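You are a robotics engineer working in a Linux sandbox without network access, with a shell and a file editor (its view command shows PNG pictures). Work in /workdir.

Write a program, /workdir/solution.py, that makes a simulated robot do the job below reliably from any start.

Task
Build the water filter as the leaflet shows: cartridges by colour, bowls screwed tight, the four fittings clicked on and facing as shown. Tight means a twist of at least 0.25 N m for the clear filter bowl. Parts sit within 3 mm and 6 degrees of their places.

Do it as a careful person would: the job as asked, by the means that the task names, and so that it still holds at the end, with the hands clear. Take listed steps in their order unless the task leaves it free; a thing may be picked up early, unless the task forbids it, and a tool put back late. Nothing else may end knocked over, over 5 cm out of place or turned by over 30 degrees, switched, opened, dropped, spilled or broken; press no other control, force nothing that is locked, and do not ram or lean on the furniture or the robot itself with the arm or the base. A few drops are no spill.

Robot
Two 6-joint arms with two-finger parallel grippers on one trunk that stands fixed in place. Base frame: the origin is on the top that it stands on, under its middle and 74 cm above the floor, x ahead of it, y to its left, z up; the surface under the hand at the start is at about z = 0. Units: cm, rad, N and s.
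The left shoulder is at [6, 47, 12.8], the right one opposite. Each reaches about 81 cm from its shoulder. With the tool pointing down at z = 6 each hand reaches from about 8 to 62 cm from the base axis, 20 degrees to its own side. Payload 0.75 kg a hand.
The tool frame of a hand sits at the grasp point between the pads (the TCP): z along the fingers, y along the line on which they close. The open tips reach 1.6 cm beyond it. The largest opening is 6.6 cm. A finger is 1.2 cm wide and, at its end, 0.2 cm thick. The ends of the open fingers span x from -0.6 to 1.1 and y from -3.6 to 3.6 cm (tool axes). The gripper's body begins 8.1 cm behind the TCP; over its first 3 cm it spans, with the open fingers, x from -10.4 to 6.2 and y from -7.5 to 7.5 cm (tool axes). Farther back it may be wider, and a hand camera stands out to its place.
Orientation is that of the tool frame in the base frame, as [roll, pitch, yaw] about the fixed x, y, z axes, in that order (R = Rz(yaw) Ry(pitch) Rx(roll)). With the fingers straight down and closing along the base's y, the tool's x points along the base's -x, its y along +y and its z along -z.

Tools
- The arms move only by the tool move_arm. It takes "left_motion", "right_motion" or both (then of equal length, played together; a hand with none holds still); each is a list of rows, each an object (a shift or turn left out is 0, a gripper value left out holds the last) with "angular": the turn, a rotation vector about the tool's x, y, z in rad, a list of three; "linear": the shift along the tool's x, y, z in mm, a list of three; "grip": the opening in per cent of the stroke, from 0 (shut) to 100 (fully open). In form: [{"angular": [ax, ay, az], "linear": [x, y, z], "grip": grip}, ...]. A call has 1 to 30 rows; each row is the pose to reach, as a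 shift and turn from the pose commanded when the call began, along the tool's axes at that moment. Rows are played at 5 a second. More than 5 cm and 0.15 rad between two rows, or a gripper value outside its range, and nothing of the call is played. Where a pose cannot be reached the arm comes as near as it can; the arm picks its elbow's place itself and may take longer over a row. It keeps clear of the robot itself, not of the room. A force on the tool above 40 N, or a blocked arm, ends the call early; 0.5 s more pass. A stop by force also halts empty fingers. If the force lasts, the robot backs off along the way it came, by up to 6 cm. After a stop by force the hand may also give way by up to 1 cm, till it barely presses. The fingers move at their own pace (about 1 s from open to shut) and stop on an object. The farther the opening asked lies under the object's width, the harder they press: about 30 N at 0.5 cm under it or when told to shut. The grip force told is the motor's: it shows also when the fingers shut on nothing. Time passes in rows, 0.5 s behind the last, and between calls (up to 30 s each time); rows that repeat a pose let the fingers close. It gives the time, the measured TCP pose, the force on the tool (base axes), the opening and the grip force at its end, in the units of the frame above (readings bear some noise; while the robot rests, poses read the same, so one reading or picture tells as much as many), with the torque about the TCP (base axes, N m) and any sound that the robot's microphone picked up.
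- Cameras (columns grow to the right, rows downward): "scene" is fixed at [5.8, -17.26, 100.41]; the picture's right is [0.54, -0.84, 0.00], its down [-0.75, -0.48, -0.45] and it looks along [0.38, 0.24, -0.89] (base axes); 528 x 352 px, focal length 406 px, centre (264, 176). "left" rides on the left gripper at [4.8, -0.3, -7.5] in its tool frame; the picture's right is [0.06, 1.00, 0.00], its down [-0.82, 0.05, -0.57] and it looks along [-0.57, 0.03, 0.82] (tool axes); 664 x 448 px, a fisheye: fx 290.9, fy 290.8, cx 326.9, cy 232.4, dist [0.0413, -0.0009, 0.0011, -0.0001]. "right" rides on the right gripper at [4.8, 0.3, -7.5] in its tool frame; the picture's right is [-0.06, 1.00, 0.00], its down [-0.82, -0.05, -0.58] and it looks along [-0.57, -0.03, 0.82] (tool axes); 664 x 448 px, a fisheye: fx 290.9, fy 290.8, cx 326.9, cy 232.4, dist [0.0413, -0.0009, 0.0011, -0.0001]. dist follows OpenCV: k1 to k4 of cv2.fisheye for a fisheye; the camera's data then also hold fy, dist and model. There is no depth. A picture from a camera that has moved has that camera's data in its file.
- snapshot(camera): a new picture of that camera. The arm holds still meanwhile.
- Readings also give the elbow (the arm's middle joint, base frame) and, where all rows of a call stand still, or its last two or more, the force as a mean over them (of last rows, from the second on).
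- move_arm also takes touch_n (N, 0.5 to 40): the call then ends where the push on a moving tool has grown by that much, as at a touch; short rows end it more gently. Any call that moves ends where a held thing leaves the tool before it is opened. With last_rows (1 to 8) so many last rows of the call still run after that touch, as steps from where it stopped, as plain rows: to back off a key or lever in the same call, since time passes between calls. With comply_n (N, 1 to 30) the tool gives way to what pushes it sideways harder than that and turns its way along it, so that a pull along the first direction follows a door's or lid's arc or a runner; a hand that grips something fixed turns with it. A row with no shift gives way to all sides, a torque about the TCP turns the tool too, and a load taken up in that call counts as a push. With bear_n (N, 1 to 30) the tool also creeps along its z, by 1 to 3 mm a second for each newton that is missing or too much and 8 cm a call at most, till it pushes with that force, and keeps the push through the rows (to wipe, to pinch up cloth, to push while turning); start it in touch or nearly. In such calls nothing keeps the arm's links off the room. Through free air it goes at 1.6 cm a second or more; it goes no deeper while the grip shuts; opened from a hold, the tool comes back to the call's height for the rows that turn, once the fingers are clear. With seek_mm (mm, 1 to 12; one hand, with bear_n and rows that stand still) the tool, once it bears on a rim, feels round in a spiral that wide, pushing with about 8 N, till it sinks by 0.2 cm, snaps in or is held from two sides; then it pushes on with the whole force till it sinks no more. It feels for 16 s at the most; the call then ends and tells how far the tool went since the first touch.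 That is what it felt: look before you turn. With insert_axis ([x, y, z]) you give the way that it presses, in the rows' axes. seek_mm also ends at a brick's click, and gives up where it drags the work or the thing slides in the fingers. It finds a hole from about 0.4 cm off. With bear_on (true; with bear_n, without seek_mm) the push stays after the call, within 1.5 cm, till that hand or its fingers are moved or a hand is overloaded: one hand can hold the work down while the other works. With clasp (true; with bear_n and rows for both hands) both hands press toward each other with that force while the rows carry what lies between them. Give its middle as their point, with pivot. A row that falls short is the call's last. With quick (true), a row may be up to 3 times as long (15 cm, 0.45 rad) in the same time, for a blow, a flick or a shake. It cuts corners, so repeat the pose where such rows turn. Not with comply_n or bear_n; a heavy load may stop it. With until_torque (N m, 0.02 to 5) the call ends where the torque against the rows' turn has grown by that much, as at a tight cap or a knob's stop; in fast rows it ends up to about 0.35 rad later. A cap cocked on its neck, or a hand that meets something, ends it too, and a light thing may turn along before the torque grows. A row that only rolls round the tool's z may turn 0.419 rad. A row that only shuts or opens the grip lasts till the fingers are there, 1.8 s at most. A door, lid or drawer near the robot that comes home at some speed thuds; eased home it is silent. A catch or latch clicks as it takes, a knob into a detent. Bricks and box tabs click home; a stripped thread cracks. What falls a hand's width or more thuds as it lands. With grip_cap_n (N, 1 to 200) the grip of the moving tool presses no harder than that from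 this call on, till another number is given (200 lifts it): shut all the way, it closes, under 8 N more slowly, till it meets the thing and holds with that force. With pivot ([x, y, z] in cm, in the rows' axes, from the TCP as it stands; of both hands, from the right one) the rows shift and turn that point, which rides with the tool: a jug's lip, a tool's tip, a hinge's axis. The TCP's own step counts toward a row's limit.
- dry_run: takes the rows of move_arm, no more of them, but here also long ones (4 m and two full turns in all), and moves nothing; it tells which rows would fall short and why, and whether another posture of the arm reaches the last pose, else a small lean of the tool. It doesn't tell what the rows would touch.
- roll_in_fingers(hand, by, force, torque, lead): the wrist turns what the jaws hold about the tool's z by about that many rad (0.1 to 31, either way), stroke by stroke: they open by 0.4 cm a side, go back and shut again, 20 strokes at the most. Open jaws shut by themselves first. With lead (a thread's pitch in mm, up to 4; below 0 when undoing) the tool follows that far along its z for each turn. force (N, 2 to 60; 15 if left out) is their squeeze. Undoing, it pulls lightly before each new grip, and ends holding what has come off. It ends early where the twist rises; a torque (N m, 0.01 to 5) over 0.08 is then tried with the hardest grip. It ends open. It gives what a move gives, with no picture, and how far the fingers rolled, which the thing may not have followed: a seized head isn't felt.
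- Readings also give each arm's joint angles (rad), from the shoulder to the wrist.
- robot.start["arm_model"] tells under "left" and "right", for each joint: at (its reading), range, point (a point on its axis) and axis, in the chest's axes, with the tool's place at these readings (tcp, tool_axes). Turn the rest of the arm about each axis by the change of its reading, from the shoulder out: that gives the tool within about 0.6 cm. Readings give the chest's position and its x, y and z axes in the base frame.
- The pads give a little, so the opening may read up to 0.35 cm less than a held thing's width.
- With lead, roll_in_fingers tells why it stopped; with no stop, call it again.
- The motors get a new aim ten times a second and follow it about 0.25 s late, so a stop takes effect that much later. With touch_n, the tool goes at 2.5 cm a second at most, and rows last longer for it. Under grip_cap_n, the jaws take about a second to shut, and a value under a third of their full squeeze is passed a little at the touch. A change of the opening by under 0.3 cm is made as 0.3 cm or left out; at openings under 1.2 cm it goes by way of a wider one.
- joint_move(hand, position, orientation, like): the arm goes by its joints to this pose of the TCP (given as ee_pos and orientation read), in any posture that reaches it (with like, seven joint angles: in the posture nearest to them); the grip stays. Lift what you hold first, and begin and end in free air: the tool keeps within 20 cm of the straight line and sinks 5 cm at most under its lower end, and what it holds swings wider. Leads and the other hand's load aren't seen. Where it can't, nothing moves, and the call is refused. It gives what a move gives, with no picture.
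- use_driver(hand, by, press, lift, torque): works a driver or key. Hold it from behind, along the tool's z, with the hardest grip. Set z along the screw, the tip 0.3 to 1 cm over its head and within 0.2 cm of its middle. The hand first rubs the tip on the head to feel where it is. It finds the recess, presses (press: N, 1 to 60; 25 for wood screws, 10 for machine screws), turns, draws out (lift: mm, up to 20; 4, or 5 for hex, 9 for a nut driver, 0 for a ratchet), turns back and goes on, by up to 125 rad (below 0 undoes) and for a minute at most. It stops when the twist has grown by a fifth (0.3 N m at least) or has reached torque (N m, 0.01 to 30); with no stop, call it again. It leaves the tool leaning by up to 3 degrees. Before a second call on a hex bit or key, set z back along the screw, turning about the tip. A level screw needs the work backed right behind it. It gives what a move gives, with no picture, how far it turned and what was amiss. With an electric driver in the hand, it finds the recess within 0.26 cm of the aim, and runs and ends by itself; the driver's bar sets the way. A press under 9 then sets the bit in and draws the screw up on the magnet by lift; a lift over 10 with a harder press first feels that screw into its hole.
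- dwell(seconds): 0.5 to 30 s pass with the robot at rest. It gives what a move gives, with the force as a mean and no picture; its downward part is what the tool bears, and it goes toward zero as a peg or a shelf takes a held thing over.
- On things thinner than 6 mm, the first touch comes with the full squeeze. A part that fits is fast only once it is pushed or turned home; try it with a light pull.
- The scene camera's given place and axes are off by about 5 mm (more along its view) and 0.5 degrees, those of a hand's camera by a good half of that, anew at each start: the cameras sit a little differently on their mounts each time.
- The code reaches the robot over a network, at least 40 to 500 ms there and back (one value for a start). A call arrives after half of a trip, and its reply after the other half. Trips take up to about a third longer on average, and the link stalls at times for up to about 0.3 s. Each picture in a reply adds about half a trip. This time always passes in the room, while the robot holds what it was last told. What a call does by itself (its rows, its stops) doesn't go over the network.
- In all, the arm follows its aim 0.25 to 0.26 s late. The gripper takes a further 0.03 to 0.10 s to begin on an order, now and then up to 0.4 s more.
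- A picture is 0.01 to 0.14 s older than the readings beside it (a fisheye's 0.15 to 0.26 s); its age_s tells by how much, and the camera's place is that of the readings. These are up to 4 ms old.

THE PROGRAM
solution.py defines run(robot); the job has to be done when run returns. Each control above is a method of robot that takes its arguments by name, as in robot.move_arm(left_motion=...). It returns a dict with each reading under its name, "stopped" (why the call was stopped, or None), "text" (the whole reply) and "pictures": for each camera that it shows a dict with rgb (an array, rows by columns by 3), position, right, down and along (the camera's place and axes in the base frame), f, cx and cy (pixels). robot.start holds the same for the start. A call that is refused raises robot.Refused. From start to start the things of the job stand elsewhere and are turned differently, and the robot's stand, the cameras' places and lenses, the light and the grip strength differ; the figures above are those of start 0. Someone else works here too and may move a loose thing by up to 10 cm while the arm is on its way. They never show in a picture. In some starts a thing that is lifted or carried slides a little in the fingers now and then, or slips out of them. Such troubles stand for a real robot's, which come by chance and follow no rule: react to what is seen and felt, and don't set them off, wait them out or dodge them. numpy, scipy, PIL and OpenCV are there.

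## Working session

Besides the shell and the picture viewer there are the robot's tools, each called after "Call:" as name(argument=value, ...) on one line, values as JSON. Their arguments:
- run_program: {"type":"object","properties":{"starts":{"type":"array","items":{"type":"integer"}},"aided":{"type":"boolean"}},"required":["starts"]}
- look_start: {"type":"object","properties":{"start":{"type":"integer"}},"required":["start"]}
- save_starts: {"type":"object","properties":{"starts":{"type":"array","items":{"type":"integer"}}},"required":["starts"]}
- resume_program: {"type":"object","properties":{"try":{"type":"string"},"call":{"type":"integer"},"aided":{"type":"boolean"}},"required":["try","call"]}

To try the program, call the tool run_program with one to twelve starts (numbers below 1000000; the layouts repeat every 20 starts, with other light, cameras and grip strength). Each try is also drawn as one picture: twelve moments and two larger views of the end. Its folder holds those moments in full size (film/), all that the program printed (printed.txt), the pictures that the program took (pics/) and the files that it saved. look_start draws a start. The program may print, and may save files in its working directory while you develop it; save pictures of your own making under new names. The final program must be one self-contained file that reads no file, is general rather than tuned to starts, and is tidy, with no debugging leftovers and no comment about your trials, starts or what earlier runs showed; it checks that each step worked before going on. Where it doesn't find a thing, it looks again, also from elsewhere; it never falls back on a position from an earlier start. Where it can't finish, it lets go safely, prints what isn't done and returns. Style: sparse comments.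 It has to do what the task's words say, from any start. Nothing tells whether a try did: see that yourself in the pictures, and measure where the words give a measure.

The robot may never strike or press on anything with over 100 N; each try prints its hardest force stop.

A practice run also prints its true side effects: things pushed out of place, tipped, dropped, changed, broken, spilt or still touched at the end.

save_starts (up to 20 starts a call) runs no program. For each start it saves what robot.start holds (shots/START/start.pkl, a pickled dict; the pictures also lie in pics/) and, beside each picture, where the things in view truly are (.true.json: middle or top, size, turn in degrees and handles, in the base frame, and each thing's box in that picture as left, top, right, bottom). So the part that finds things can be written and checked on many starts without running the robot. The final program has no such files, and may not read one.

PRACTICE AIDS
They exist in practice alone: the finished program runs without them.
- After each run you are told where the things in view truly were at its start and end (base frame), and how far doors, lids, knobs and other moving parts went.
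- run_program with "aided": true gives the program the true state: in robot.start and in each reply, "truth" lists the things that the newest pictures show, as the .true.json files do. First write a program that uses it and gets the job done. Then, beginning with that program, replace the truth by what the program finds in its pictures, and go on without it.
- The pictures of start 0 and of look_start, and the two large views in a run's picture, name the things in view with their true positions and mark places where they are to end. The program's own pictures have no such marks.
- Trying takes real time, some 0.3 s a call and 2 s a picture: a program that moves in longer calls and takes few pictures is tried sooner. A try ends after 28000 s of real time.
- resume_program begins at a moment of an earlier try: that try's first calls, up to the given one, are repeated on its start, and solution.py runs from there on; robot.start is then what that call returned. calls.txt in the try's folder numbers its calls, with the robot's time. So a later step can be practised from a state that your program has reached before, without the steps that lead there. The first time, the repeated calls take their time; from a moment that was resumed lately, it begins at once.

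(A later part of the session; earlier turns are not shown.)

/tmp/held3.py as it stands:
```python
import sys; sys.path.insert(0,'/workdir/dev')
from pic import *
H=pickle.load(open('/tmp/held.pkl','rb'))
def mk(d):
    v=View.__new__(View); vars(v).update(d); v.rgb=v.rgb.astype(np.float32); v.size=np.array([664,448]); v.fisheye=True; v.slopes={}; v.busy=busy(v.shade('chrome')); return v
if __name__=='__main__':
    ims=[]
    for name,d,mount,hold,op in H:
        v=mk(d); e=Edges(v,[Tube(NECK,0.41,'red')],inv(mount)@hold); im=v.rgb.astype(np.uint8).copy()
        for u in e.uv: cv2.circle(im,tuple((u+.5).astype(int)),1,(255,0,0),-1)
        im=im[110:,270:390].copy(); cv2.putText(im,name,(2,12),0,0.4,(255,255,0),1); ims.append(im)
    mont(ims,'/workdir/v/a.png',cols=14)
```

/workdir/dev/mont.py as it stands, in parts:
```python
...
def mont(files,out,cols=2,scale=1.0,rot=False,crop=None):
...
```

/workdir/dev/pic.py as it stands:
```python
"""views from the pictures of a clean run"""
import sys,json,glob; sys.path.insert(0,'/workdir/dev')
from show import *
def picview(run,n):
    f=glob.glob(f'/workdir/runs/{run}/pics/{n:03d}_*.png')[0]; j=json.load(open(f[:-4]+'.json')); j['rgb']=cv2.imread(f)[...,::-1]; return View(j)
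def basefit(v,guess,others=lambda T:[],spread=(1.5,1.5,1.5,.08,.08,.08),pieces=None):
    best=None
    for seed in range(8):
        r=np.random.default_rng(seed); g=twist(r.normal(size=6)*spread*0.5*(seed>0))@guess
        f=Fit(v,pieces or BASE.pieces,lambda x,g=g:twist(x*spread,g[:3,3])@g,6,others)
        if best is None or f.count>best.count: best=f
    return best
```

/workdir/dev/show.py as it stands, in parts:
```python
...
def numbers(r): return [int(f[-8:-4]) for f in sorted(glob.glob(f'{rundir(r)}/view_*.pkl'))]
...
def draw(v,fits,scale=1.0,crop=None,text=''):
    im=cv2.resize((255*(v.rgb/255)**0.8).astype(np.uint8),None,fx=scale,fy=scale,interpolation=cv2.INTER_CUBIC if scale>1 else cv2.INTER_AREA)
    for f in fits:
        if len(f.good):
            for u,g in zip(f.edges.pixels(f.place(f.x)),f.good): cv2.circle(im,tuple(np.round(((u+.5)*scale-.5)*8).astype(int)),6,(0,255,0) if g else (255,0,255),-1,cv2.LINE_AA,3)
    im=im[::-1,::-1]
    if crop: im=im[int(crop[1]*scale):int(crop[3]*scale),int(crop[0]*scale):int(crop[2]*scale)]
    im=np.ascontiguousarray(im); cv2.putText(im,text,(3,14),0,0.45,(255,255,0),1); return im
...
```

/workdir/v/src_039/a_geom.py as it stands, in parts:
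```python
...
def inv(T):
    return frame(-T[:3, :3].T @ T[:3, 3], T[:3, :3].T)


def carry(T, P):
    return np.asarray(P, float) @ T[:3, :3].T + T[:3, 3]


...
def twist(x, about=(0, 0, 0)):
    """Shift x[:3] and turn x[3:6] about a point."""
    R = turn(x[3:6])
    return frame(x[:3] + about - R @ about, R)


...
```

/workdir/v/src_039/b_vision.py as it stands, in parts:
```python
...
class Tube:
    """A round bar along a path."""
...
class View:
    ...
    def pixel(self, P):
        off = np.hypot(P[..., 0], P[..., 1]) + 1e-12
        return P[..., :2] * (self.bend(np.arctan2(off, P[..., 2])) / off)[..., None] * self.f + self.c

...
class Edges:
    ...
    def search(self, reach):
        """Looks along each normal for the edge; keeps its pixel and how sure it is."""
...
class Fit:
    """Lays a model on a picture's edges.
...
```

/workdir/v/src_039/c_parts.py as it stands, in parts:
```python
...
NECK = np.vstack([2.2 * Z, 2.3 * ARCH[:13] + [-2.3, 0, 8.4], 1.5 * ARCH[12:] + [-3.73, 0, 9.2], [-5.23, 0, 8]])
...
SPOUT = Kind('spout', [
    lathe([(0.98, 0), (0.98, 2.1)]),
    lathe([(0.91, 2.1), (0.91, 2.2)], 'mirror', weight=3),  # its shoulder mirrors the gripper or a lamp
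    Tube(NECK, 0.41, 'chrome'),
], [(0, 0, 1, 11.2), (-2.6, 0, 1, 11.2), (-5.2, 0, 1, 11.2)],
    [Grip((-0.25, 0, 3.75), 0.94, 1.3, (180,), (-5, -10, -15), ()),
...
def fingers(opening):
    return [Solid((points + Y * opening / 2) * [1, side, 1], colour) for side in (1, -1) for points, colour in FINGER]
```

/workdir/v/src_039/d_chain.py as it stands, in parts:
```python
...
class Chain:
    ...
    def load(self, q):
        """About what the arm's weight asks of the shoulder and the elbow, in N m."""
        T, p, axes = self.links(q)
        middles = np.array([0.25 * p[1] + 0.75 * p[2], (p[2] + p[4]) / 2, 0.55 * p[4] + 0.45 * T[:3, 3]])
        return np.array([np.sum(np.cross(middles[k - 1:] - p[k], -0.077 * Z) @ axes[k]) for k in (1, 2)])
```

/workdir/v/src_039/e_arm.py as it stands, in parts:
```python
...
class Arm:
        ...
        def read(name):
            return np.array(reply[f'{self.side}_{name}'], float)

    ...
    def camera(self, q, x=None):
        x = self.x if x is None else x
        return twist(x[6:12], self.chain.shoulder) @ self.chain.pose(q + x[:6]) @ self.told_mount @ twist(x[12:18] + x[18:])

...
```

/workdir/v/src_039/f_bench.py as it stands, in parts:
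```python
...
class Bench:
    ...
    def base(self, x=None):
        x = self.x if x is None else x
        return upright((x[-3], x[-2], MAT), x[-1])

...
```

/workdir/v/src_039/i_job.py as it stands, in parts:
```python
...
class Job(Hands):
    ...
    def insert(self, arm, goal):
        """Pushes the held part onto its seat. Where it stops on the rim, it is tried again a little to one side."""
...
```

View /workdir/v/a.png

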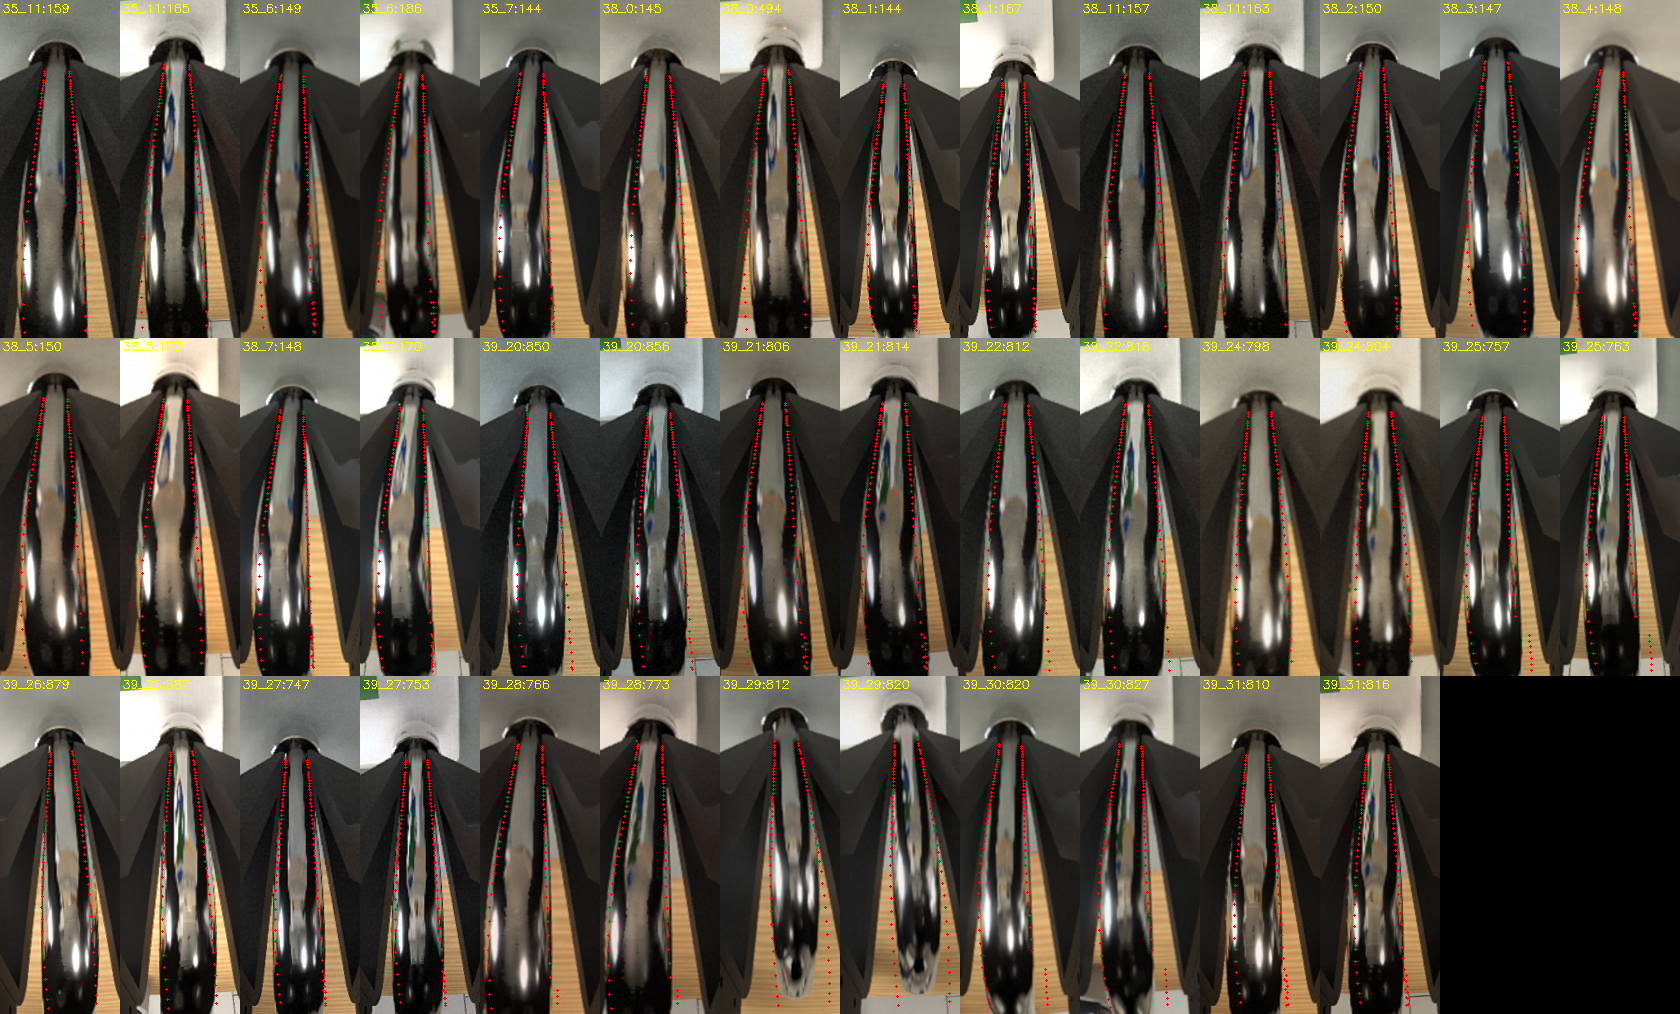

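```bash
cd /workdir; cat > /tmp/held4.py <<'E'
exec(open('/tmp/held3.py').read().split("if __name__")[0])
from multiprocessing import Pool
col=sys.argv[1]; a,b=int(sys.argv[2]),int(sys.argv[3]); rad=float(sys.argv[4]); w=float(sys.argv[5])
pieces=[*SPOUT.pieces[:2],Tube(NECK[:2],0.4,None),Tube(NECK[a:b],rad,col,w)]
PL=[np.array([.25,.04,.075,.01,.0025,.03]),np.array([.3,.06,1.0,.015,.02,.04])]
def one(h):
    name,d,mount,hold,op=h; v=mk(d); oth=[(fingers(op),inv(mount))]; s=name.ljust(10); fits=[]
    for play in PL:
        f=Fit(v,pieces,lambda x:inv(mount)@twist(x*play)@hold,6,lambda T:oth); Hh=twist(f.x*play)@hold; fits.append(f)
        s+=f' | {f.share:.2f} {f.count:4.0f} d{(Hh-hold)[:3,3]} rot {np.degrees(f.x[3:]*play[3:]).round(1)}'
    im=draw(v,fits[1:],1.0,(274,0,394,338),name)
    return s,im
R=Pool(2).map(one,H,1)
for s,_ in R: print(s)
mont([im for _,im in R],'/workdir/v/a.png',cols=14)
E
python3 /tmp/held4.py mirror 3 14 0.41 4
```

```text
35_11:159  | 0.87  104 d[ 0.11 -0.01 -0.05] rot [ 0.2 -0.   0.5] | 0.89  121 d[ 0.05 -0.02  0.31] rot [0.4 1.5 0.7]
35_11:165  | 0.92  126 d[-0.02 -0.02  0.07] rot [0.3 0.  1. ] | 0.88  122 d[ 0.08 -0.   -0.23] rot [ 0.  -0.1  2. ]
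35_6:149   | 0.77  108 d[ 0.06 -0.07 -0.01] rot [ 1.3 -0.   0.9] | 0.88  143 d[-0.06 -0.09  0.35] rot [1.5 0.4 1.4]
35_6:186   | 0.89  124 d[ 0.02 -0.04 -0.05] rot [ 0.9 -0.   2.2] | 0.79  139 d[-0.29 -0.08  0.91] rot [1.3 0.9 1.6]
35_7:144   | 0.68   93 d[ 0.02 -0.   -0.07] rot [-0.1 -0.   2.1] | 0.84  145 d[-0.13 -0.03  0.43] rot [ 0.3  0.7 -1.2]
38_0:145   | 0.81  103 d[0.09 0.   0.  ] rot [-0.1  0.   1.5] | 0.94  117 d[ 0.13  0.   -0.23] rot [-0.3 -0.9  2.4]
38_0:494   | 0.87  126 d[-0.01  0.02 -0.03] rot [ 0.3 -0.   1.1] | 0.79  122 d[-0.13 -0.    0.42] rot [0.6 0.8 0.5]
38_1:144   | 0.84  128 d[ 0.05 -0.02 -0.06] rot [ 0.6 -0.   1.4] | 0.84  146 d[-0.11 -0.05  0.37] rot [0.8 0.3 1.9]
38_1:167   | 0.79  120 d[0.01 0.01 0.01] rot [-0.4  0.   0.4] | 0.88  122 d[ 0.13  0.   -0.38] rot [ 0.1 -0.9 -0.2]
38_11:157  | 0.90  110 d[ 0.06 -0.01 -0.03] rot [ 0.2 -0.   0.7] | 0.91  123 d[-0.03 -0.03  0.37] rot [0.5 1.3 0.7]
38_11:163  | 0.88  110 d[ 0.04 -0.02  0.  ] rot [0.4 0.  1.5] | 0.90  135 d[-0.14 -0.07  0.62] rot [0.8 0.6 0.8]
38_2:150   | 0.79  118 d[ 0.02 -0.02 -0.02] rot [ 0.5 -0.   1.8] | 0.89  126 d[ 0.03 -0.01 -0.17] rot [ 0.4 -1.   2. ]
38_3:147   | 0.80  126 d[ 0.   -0.05 -0.06] rot [ 1.  -0.   0.8] | 0.89  130 d[ 0.02 -0.04 -0.24] rot [ 0.9 -0.8  1.2]
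38_4:148   | 0.86  128 d[0.01 0.01 0.03] rot [-0.1 -0.  -3.5] | 0.78  130 d[-0.12 -0.01  0.57] rot [-0.5  1.1  3.3]
38_5:150   | 0.77  110 d[ 0.03 -0.04 -0.03] rot [ 0.8 -0.   0.3] | 0.91  129 d[ 0.02 -0.03 -0.14] rot [ 0.7 -1.1  1.3]
38_5:173   | 0.78  114 d[ 0.08 -0.02 -0.05] rot [ 0.5 -0.   1.6] | 0.82  112 d[ 0.1  -0.01 -0.27] rot [ 0.3 -1.1  2.8]
38_7:148   | 0.74  101 d[ 0.01  0.   -0.07] rot [-0.2 -0.   2.5] | 0.81  138 d[-0.14 -0.02  0.47] rot [ 0.2  0.9 -1.3]
38_7:170   | 0.78  122 d[ 0.07 -0.02 -0.07] rot [ 0.2 -0.   1.8] | 0.89  136 d[ 0.08 -0.01 -0.2 ] rot [ 0.1 -0.7  1.9]
39_20:850  | 0.69  108 d[0.15 0.02 0.  ] rot [-0.4 -0.  -0.3] | 0.67  126 d[-0.08  0.    0.75] rot [-0.5  0.6 -1.5]
39_20:856  | 0.74  117 d[0.22 0.02 0.02] rot [-0.9  0.   0.3] | 0.65  118 d[0.14 0.   0.32] rot [-0.4  0.5  0.1]
39_21:806  | 0.81  121 d[ 0.05 -0.06 -0.08] rot [ 1.  -0.   1.9] | 0.80  141 d[-0.04 -0.02  0.35] rot [-0.1  1.2 -1.2]
39_21:814  | 0.75  115 d[ 0.1  -0.05 -0.03] rot [ 0.8 -0.   1.9] | 0.76  113 d[ 0.15 -0.06 -0.14] rot [0.8 0.4 2.5]
39_22:812  | 0.86  119 d[ 0.02  0.02 -0.12] rot [-0.6 -0.   0.9] | 0.61  109 d[-0.23 -0.01  0.68] rot [-0.   0.4 -3.7]
39_22:818  | 0.74  113 d[0.01 0.04 0.11] rot [-0.7  0.   0.6] | 0.61  112 d[-0.22  0.    0.83] rot [ 0.1  0.1 -5.4]
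39_24:798  | 0.72   93 d[-0.09 -0.02 -0.05] rot [ 0.2 -0.   0. ] | 0.73  122 d[-0.35 -0.01  0.77] rot [-0.4  0.9  2.1]
39_24:804  | 0.76  103 d[-0.03 -0.04 -0.01] rot [ 0.3 -0.   1.7] | 0.67  116 d[-0.21 -0.03  0.5 ] rot [ 0.3  0.1 -2. ]
39_25:757  | 0.76  115 d[ 0.1  -0.01 -0.01] rot [-0.2 -0.   0. ] | 0.76  111 d[ 0.11 -0.01 -0.06] rot [-0.1 -0.1 -0.4]
39_25:763  | 0.74  114 d[ 0.12  0.   -0.03] rot [-0.4 -0.   0.4] | 0.76  138 d[-0.03 -0.06  0.45] rot [ 0.4  0.1 -2. ]
39_26:879  | 0.78  115 d[ 0.   -0.02 -0.04] rot [-0.2 -0.   2.7] | 0.91  123 d[ 0.05 -0.02 -0.26] rot [-0.  -0.8  2.2]
39_26:887  | 0.78  115 d[ 0.04 -0.01 -0.04] rot [-0.3 -0.   1.7] | 0.86  112 d[ 0.17 -0.02 -0.46] rot [-0.2 -0.2  2.8]
39_27:747  | 0.69   97 d[-0.02 -0.04 -0.02] rot [ 0.6 -0.   2.1] | 0.83   96 d[ 0.13 -0.01 -0.48] rot [ 0.1 -0.8 -0.3]
39_27:753  | 0.55   77 d[ 0.    0.01 -0.05] rot [-0.4 -0.  -1. ] | 0.78   93 d[ 0.2  -0.01 -0.57] rot [ 0.  -0.3 -0.3]
39_28:766  | 0.84  106 d[-0.02 -0.02  0.01] rot [0.2 0.  2. ] | 0.78  102 d[-0.02 -0.03  0.22] rot [0.3 1.7 3.4]
39_28:773  | 0.80  101 d[ 0.02 -0.01 -0.06] rot [0.1 0.  3.6] | 0.85  100 d[ 0.12  0.01 -0.36] rot [-0.1  0.2  3.2]
39_29:812  | 0.61  106 d[ 0.24 -0.09 -0.03] rot [ 0.7 -0.  -1.1] | 0.88  169 d[-0.24 -0.03  1.52] rot [ 0.1 -0.2  4.9]
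39_29:820  | 0.62  119 d[ 0.34 -0.11  0.05] rot [ 1.1  0.  -1.9] | 0.79  159 d[-0.19 -0.03  1.87] rot [-0.2 -0.6  0.3]
39_30:820  | 0.78  127 d[ 0.05 -0.02 -0.05] rot [ 0.2 -0.   2.8] | 0.72  131 d[-0.01 -0.06  0.4 ] rot [0.4 2.2 5.7]
39_30:827  | 0.74  121 d[ 0.07 -0.03 -0.05] rot [ 0.2 -0.   3.2] | 0.71  130 d[-0.15 -0.09  0.85] rot [0.5 1.1 7.4]
39_31:810  | 0.65   98 d[ 0.09 -0.02  0.03] rot [ 0.4  0.  -0.4] | 0.73  133 d[-0.17 -0.03  0.85] rot [-0.1  1.2  0.6]
39_31:816  | 0.72  110 d[ 0.17  0.02 -0.02] rot [-0.7 -0.  -0.2] | 0.83  119 d[ 0.16  0.01 -0.2 ] rot [-0.4 -1.3  8.3]
```

View /workdir/v/a.png

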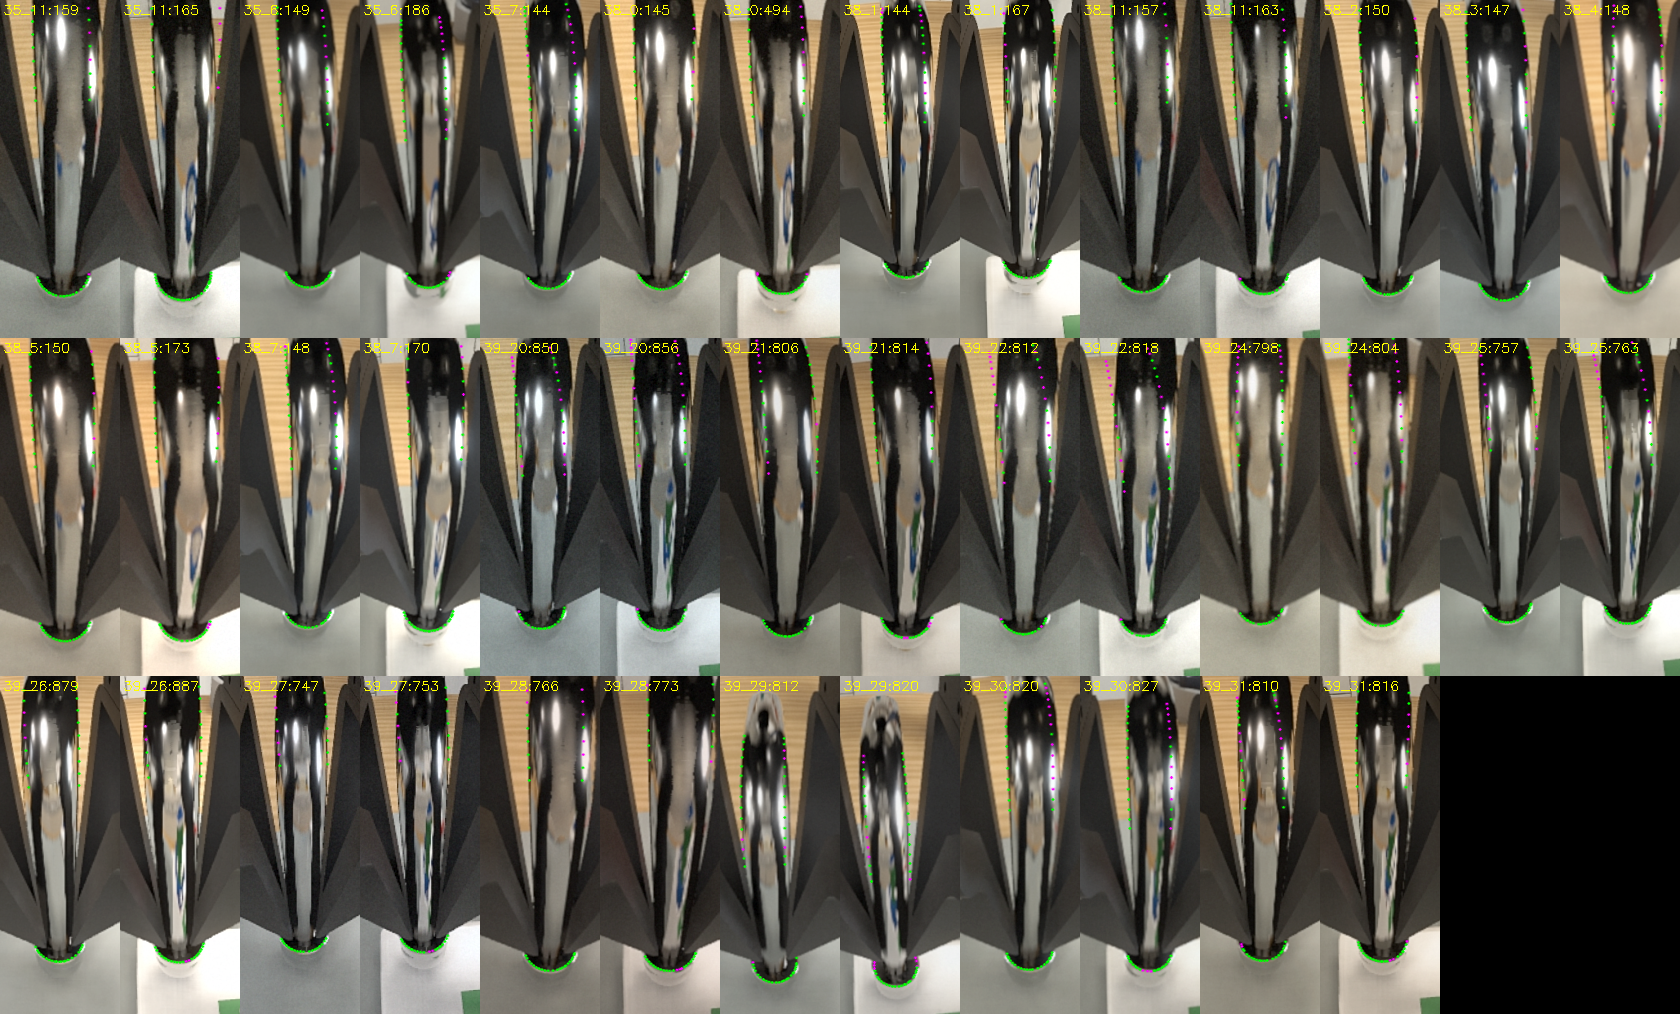

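```bash
cd /workdir; for s in 22 26 30 31; do echo == $s; cat runs/039_start$s/printed.txt; done; python3 - <<'E'
import json,glob,numpy as np
np.set_printoptions(precision=1,suppress=True)
for s in (22,26,31):
    fs=sorted(glob.glob(f'runs/039_start{s}/pics/*_right.json'),key=lambda f:int(f.split('/')[-1].split('_')[0]))
    print(s,' '.join(f"{f.split('/')[-1][:3]}{np.array(json.load(open(f))['position']).round().astype(int)}" for f in fs if 330<int(f.split('/')[-1].split('_')[0])<720))
E
grep -h "left the fingers" runs/031_*/log.txt runs/029_*/log.txt | cut -c1-200
```

```text
== 22
Trying again: the bowl left the fingers.
== 26
Trying again: the bowl left the fingers.
== 30
Trying again: the bowl is not where it was.
== 31
Trying again: the bowl left the fingers.
22 332[ 36 -21  19] 334[ 36 -21  15] 339[ 36 -21  18] 343[23  0 21] 345[23  0 17] 350[23  0 15] 461[ 36 -32  17] 463[ 36 -32  13] 474[ 35 -31  25] 477[ 39 -38  25] 480[ 39 -23  17] 482[ 39 -23  14] 487[ 39 -23  16] 491[37 -7 27] 494[37 -7 26] 498[37 -7 18] 503[37 -7 17] 505[37 -7 17] 507[37 -7 17] 511[45 -8 22] 520[35 -1 18] 528[35 -1 18] 535[35 -1 18] 542[35 -1 17] 550[35 -1 18] 557[35 -1 17] 564[35 -1 18] 572[35 -1 18] 579[35 -4 17] 586[43 -8 18] 590[ 28 -35  19] 594[ 28 -35  15] 600[ 28 -35  17] 603[ 36 -13  29] 606[ 36 -13  28] 610[ 36 -13  20] 614[ 36 -13  19] 616[ 36 -13  19] 618[ 36 -13  19] 622[ 41 -14  25] 629[40 -5 20] 637[40 -6 20] 644[40 -6 20] 651[40 -6 20] 658[40 -6 20] 666[40 -6 20] 673[40 -6 20] 680[ 39 -13  20] 687[ 41 -14  21]
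26 354[ 35 -20  18] 356[ 35 -20  15] 361[ 35 -20  17] 364[23  0 20] 370[24  0 16] 375[24  0 15] 484[ 34 -32  17] 486[ 34 -32  13] 491[ 34 -32  15] 494[37 -7 27] 497[37 -7 26] 501[37 -7 18] 505[37 -7 17] 507[37 -7 17] 509[37 -7 17] 514[44 -9 22] 521[35  0 17] 528[35  0 17] 536[35  0 17] 543[35  0 17] 550[35  0 17] 557[35  0 17] 565[36  0 17] 572[35  0 17] 579[36 -5 17] 587[43 -9 17] 591[ 26 -33  18] 593[ 26 -33  15] 599[ 26 -33  17] 604[ 28 -27  26] 606[ 35 -13  26] 610[ 40 -22  17] 614[ 39 -22  12] 620[ 39 -22  14] 624[ 28 -32  18] 626[ 28 -32  14] 631[ 28 -32  12] 637[ 35 -32  19] 641[ 35 -32  14] 646[ 35 -32  16] 649[22 -6 16] 655[22 -6 12] 658[22 -6 10] 663[23 -5 18] 665[23 -5 15] 670[23 -6 17] 673[ 35 -12  28] 676[ 35 -12  27] 679[ 35 -12  19] 685[ 35 -12  18] 687[ 35 -12  18] 689[ 35 -12  18] 694[ 45 -14  25] 703[38 -9 21] 710[38 -9 21] 718[38 -9 21]
31 362[ 36 -21  19] 364[ 36 -21  16] 369[ 36 -21  18] 372[21  1 21] 377[22  1 17] 382[21  1 16] 499[ 35 -32  18] 503[ 35 -31  14] 509[ 35 -31  16] 512[36 -8 28] 515[36 -8 26] 517[35 -7 19] 521[36 -8 18] 523[36 -8 18] 525[36 -8 18] 529[44 -8 22] 540[34 -1 17] 547[34  0 18] 554[34  0 18] 562[34  0 18] 569[34 -1 18] 576[34 -1 18] 584[34 -1 18] 591[37 -8 18] 598[43 -9 18] 602[ 28 -35  20] 604[ 27 -35  16] 609[ 28 -35  18] 613[ 35 -12  29] 616[ 35 -12  28] 618[ 35 -12  20] 622[ 35 -12  19] 624[ 35 -12  19] 626[ 35 -12  19] 630[ 39 -14  25] 637[40 -6 20] 645[40 -6 20] 652[40 -6 20] 659[40 -6 20] 666[40 -6 20] 674[40 -6 20] 681[40 -6 20] 688[ 39 -14  20]
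!! 346 travel: Trouble the bowl left the fingers
!! 774 pick: Trouble the spout left the fingers
!! 812 pick: Trouble the spout left the fingers
!! 53 pick: Trouble the seal ring left the fingers
!! 566 travel: Trouble the bowl left the fingers
!! 190 travel: Trouble the seal ring left the fingers
!! 93 travel: Trouble the bowl left the fingers
```

```bash
cd /workdir; ls runs/039_start31/pics | grep left.png | awk -F_ '$1>382 && $1<450' | tr '\n' ' '; python3 - <<'E'
import cv2,glob,numpy as np
L=[(22,n) for n in (461,463,474,482)]+[(26,n) for n in (593,599,604,606)]
fs=sorted(f for f in glob.glob('runs/039_start31/pics/*_left.png') if 382<int(f.split('/')[-1].split('_')[0])<450)
L+=[(31,int(f.split('/')[-1][:3])) for f in fs[:8]]
ims=[]
for r,n in L:
    im=cv2.resize(cv2.imread(glob.glob(f'runs/039_start{r}/pics/{n:03d}_*.png')[0]),None,fx=.55,fy=.55,interpolation=cv2.INTER_AREA); cv2.putText(im,f'{r}:{n}',(4,16),0,0.6,(0,255,255),2); ims.append(im)
cv2.imwrite('v/a.png',np.vstack([np.hstack(ims[i:i+4]) for i in range(0,16,4)]))
E
```

```text
388_left.png 391_left.png 396_left.png 400_left.png 402_left.png 405_left.png 407_left.png 412_left.png 415_left.png 418_left.png 420_left.png 424_left.png 426_left.png 428_left.png 433_left.png 442_left.png 
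```

View /workdir/v/a.png

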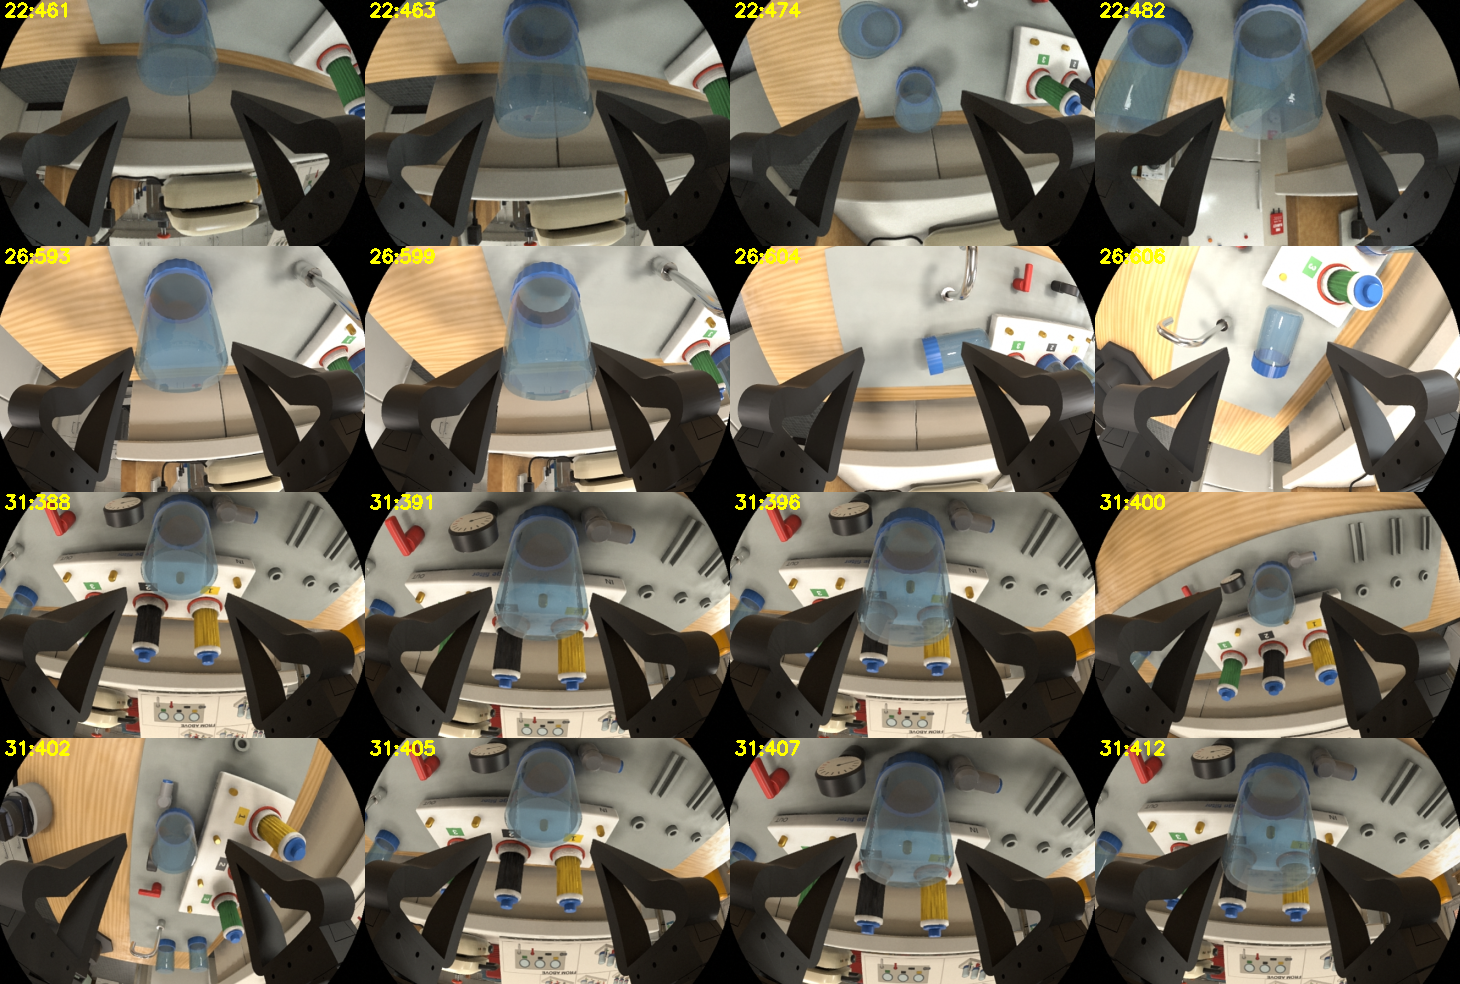

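```bash
cd /workdir; python3 - <<'E'
import glob,re,numpy as np,collections
tot=collections.Counter()
for f in sorted(glob.glob('runs/0[23][0-9]_*/log.txt')):
    r=f.split('/')[1]
    if int(r[:3])<29: continue
    L=open(f).read().split('\n'); kind=None; holds=[]; pressed=False
    def flush(end=''):
        global holds
        if holds or end:
            tot[kind]+=1
            H=np.array(holds)
            if end or len(H)>1 and np.abs(H-H[0]).max()>0.45: print(r,kind,end,[h for h in holds][:6])
        holds=[]
    for l in L:
        if l.startswith('====='): flush(); kind=l.split('[')[0][6:].strip().split()[-1]
        elif ' plan ' in l: flush(); pressed=False
        elif ' press ' in l: pressed=True
        elif l.startswith('   held') and not pressed:
            m=re.search(r'hold \[([^\]]*)\]',l); holds.append([float(x) for x in m.group(1).split()])
        elif l.startswith('!!') and 'left the fingers' in l: flush('LEFT in '+l.split()[2])
    flush()
print(tot)
E
```

```text
029_start16 gauge  [[1.02, 0.0, 3.97], [0.41, 0.01, 4.2], [0.42, 0.01, 4.18], [0.41, 0.02, 4.17]]
029_start19 bowl LEFT in travel: [[0.47, -0.08, 8.25], [0.47, -0.08, 8.26], [0.47, -0.12, 8.26]]
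030_start4 bowl  [[3.14, -0.05, 7.9], [-7.58, 0.03, -1.09], [-7.6, 0.05, -1.09], [-7.49, 0.03, -1.12]]
030_start6 elbow  [[0.12, -0.81, 2.91], [-0.87, -0.8, 2.5], [-0.92, -0.8, 2.69], [-0.95, -0.79, 2.72], [-0.93, -0.78, 2.71]]
030_start7 elbow  [[0.39, -0.78, 2.92], [-1.05, -0.8, 2.51], [-1.02, -0.77, 2.55], [-0.71, -0.79, 2.76], [-0.7, -0.79, 2.77], [-0.73, -0.79, 2.78]]
031_start11 bowl LEFT in travel: []
031_start11 spout LEFT in pick: []
031_start11 spout LEFT in pick: []
031_start12 ring LEFT in pick: []
031_start19 bowl LEFT in travel: []
031_start8 ring LEFT in travel: [[0.64, -2.57, 1.16], [0.66, -2.54, 1.12], [0.67, -2.54, 1.1], [0.68, -2.54, 1.1], [0.67, -2.54, 1.11], [0.67, -2.54, 1.11]]
033_start1 spout LEFT in pick: []
033_start11 spout LEFT in pick: [[0.35, -0.0, 4.14], [0.43, -0.02, 4.15], [0.43, -0.02, 4.15]]
033_start2 spout LEFT in pick: []
033_start2 spout LEFT in pick: []
033_start8 spout LEFT in pick: []
033_start9 spout LEFT in pick: []
038_start12 bowl LEFT in press: [[3.95, 0.01, -1.07], [3.95, 0.01, -1.07], [3.95, 0.01, -1.07]]
038_start4 spout LEFT in travel: [[3.71, -0.01, 3.86]]
Counter({'spout': 54, 'ring': 46, 'bowl': 36, 'cartridge': 16, 'gauge': 10, 'lever': 8, 'elbow': 8, 'plug': 2})
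```

```bash
cd /workdir; python3 - <<'E'
import glob,pickle,numpy as np,collections
np.set_printoptions(precision=2,suppress=True)
tot=collections.Counter()
for r in sorted(glob.glob('runs/031_*')):
    cur=None; H=[]
    def flush():
        if cur and H:
            tot[cur[0]]+=1; A=np.array([h[1] for h in H[:4]])
            if np.abs(A-A[0]).max()>0.4: print(r[5:],cur,[(n,h.round(2).tolist()) for n,h in H[:5]])
    for f in sorted(glob.glob(r+'/view_*.pkl')):
        s=pickle.load(open(f,'rb'))['state']; now=None
        for k,(d,h,g) in enumerate(s['arms']):
            if h is not None: now=(s['things'][h][0],k,h); hold=d['hold'][:3,3]
        if now!=cur: flush(); cur=now; H=[]
        if now: H.append((s['n'],hold))
    flush()
print(tot)
E
for s in 11 19; do grep -B8 -A3 "bowl left the fingers" runs/031_start$s/log.txt | grep -v "      fit" | cut -c1-260; done; grep -B12 -A1 "bowl left the fingers" runs/029_start19/log.txt | grep -v "      fit" | cut -c1-260
```

```text
031_start12 ('bowl', 1, 14) [(364, [4.85, -0.0, 6.92]), (367, [5.9, -0.17, 8.38]), (370, [5.9, -0.17, 8.39]), (374, [5.91, -0.17, 8.38]), (380, [5.88, -0.17, 8.4])]
031_start9 ('green cartridge', 0, 9) [(220, [3.99, 0.0, 5.59]), (223, [5.16, -0.04, 7.36]), (229, [5.18, -0.05, 7.34]), (231, [5.18, -0.05, 7.34]), (233, [5.23, -0.05, 7.31])]
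Counter({'bowl': 44, 'seal ring': 40, 'end plug': 36, 'spout': 14, 'lever': 13, 'green cartridge': 12, 'black cartridge': 12, 'yellow cartridge': 12, 'gauge': 12, 'inlet elbow': 12})
  # 343 [2.3s 739] move_arm 3 {'grip_cap_n': 200} [28.27, 1.39, 9.5] F [-3.5, 10.0, -0.1] T [-0.24, -0.12, -0.09] o 5.33 32.6  
  # 344 [3.8s 741] move_arm 7  [28.25, 1.35, 12.04] F [-0.2, 3.4, -2.3] T [-0.09, -0.03, -0.08] o 5.33 33.0  
  # 345 [1.9s 741] snapshot left 105
   held [28.13  1.3   3.67]t0h22 hold [ 3.56 -0.05  7.57] lean 24.9 truth ('clear filter bowl', [28.7, 1.2, 8.5], -69.0, 0)
345 pick (bowl[28.1   1.31  1.  ]t0h23 <2.7 left g7 lean 25 side -20 hand h-29 l25 goal [2.4 8.6 3. ]t0h-10>) -> None
  # 346 [6.5s 745] move_arm 11  [28.17, 1.27, 20.3] F [0.3, -5.0, 1.9] T [0.19, -0.01, 0.05] o 0.0 22.7 stopped in row 6 (left hand): the held thing left the tool; the commanded pose is now the measured one stopped in row 6 (left hand): the held thing left the
!! 346 travel: Trouble the bowl left the fingers
346 free_hands () -> None
  # 347 [1.1s 746] joint_move 0 {'hand': 'left'} [28.18, 1.27, 20.3] F [-0.6, 3.2, -2.5] T [-0.09, -0.01, -0.06] o 0.0 22.4  
  # 348 [2.5s 749] move_arm 9  [28.26, 1.18, 17.98] F [-4.1, 9.3, -5.9] T [-0.23, -0.01, -0.01] o 6.6 0.0  
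  # 563 [2.3s 1029] move_arm 3 {'grip_cap_n': 200} [34.87, -35.92, 9.57] F [-0.7, -3.1, 0.5] T [0.19, -0.18, 0.02] o 5.36 30.3  
  # 564 [5.3s 1031] move_arm 7  [34.72, -35.9, 11.81] F [-1.0, 0.8, -2.2] T [-0.12, 0.1, -0.03] o 5.36 30.1  
  # 565 [1.2s 1031] snapshot right 144
   held [ 34.76 -35.41   3.29]t1h-1 hold [ 3.08 -0.1   7.94] lean 20.1 truth ('clear filter bowl', [34.5, -35.6, 8.1], -92.0, 1)
565 pick (bowl[ 34.89 -35.43   0.99]t0h-1 <2.3 right g7 lean 20 side -0 hand h29 l20 goal [ 2.4 -8.6  3. ]t0h30>) -> None
  # 566 [4.6s 1034] move_arm 11  [34.54, -36.02, 22.79] F [2.3, -0.5, 2.6] T [-0.04, 0.25, -0.03] o 0.0 23.9 stopped in row 7 (right hand): the held thing left the tool; the commanded pose is now the measured one stopped in row 7 (right hand): the held thing l
!! 566 travel: Trouble the bowl left the fingers
566 free_hands () -> None
  # 567 [0.8s 1034] joint_move 0 {'hand': 'right'} [34.54, -36.02, 22.79] F [0.6, -0.8, -0.2] T [0.07, 0.1, 0.01] o 0.0 23.3  
  # 568 [2.0s 1037] move_arm 8  [34.1, -35.77, 17.7] F [-1.8, -1.1, -2.9] T [0.11, -0.08, -0.06] o 6.6 0.0  
  # 87 [0.8s 230] joint_move 0 {'hand': 'left'} [30.35, -7.96, 9.74] F [1.0, 0.5, 3.5] T [0.22, 0.12, 0.13] o 6.6 0.2  
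  # 88 [0.6s 231] joint_move 0 {'hand': 'left'} [30.32, -7.9, 9.64] F [2.4, -7.6, 0.6] T [-0.22, -0.05, -0.11] o 6.6 0.1  
  # 89 [0.6s 232] joint_move 0 {'hand': 'left'} [30.28, -7.92, 9.63] F [2.4, -7.2, 0.2] T [0.09, -0.12, 0.02] o 6.6 0.0  
89 settle ([31.   -7.41  9.42]t145h-31 0.08 [0. 0. 1.]) -> True
  # 90 [2.5s 234] move_arm 3 {'grip_cap_n': 200} [30.28, -7.91, 9.64] F [-1.2, 1.8, -0.3] T [-0.1, -0.09, -0.04] o 5.29 29.8  
  # 91 [4.7s 236] move_arm 7  [30.23, -7.82, 12.0] F [2.1, -5.8, 0.4] T [0.22, 0.01, 0.13] o 5.29 29.7  
  # 92 [1.0s 236] snapshot left 30
   held [30.74 -7.29  3.35]t1h159 hold [4.89 0.02 6.92] lean 35.5 truth ('clear filter bowl', [30.7, -7.5, 8.2], -90.0, 0)
92 pick (bowl[30.94 -7.35  1.  ]t0h159 <4.4 left g7 lean 35 side 170 hand h-11 l35 goal [2.4 8.6 3. ]t0h-180>) -> None
  # 93 [5.5s 238] move_arm 8  [30.06, -7.76, 20.2] F [-1.5, 3.9, -2.4] T [-0.23, -0.01, -0.09] o 0.0 21.1 stopped in row 7 (left hand): the held thing left the tool; the commanded pose is now the measured one stopped in row 7 (left hand): the held thing left t
!! 93 travel: Trouble the bowl left the fingers
93 free_hands () -> None
```

```bash
cd /workdir; cat > /tmp/wall.py <<'E'
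import sys; sys.path.insert(0,'/workdir/dev')
from pic import *
ims=[]
for r in ('035_start11','038_start3','031_start9','031_start13'):
    N=numbers(r); job,_=load(r,N[19])
    for n in (N[0],N[8],N[13]):
        _,v=load(r,n); arm=getattr(job,v.arm.side); C=inv(arm.camera(v.q))@job.base(); im=v.rgb.astype(np.uint8).copy()
        for x,z,col in ((15,15,(255,0,0)),(10.3,-1,(0,255,0)),(15,-1,(0,0,255)),(12,15,(255,0,255))):
            P=np.array([[x,y,z] for y in np.arange(-40,41,2.)]); uv=v.pixel(carry(C,P))
            for u in uv: cv2.circle(im,tuple((u+.5).astype(int)),2,col,-1)
        im=cv2.resize(im,None,fx=.8,fy=.8,interpolation=cv2.INTER_AREA); cv2.putText(im,f'{r} {n} {inv(C)[:3,3].round()}',(4,16),0,0.5,(255,255,0),1); ims.append(im)
mont(ims,'/workdir/v/a.png',cols=3)
E
python3 /tmp/wall.py
```

```text
(no output)
```

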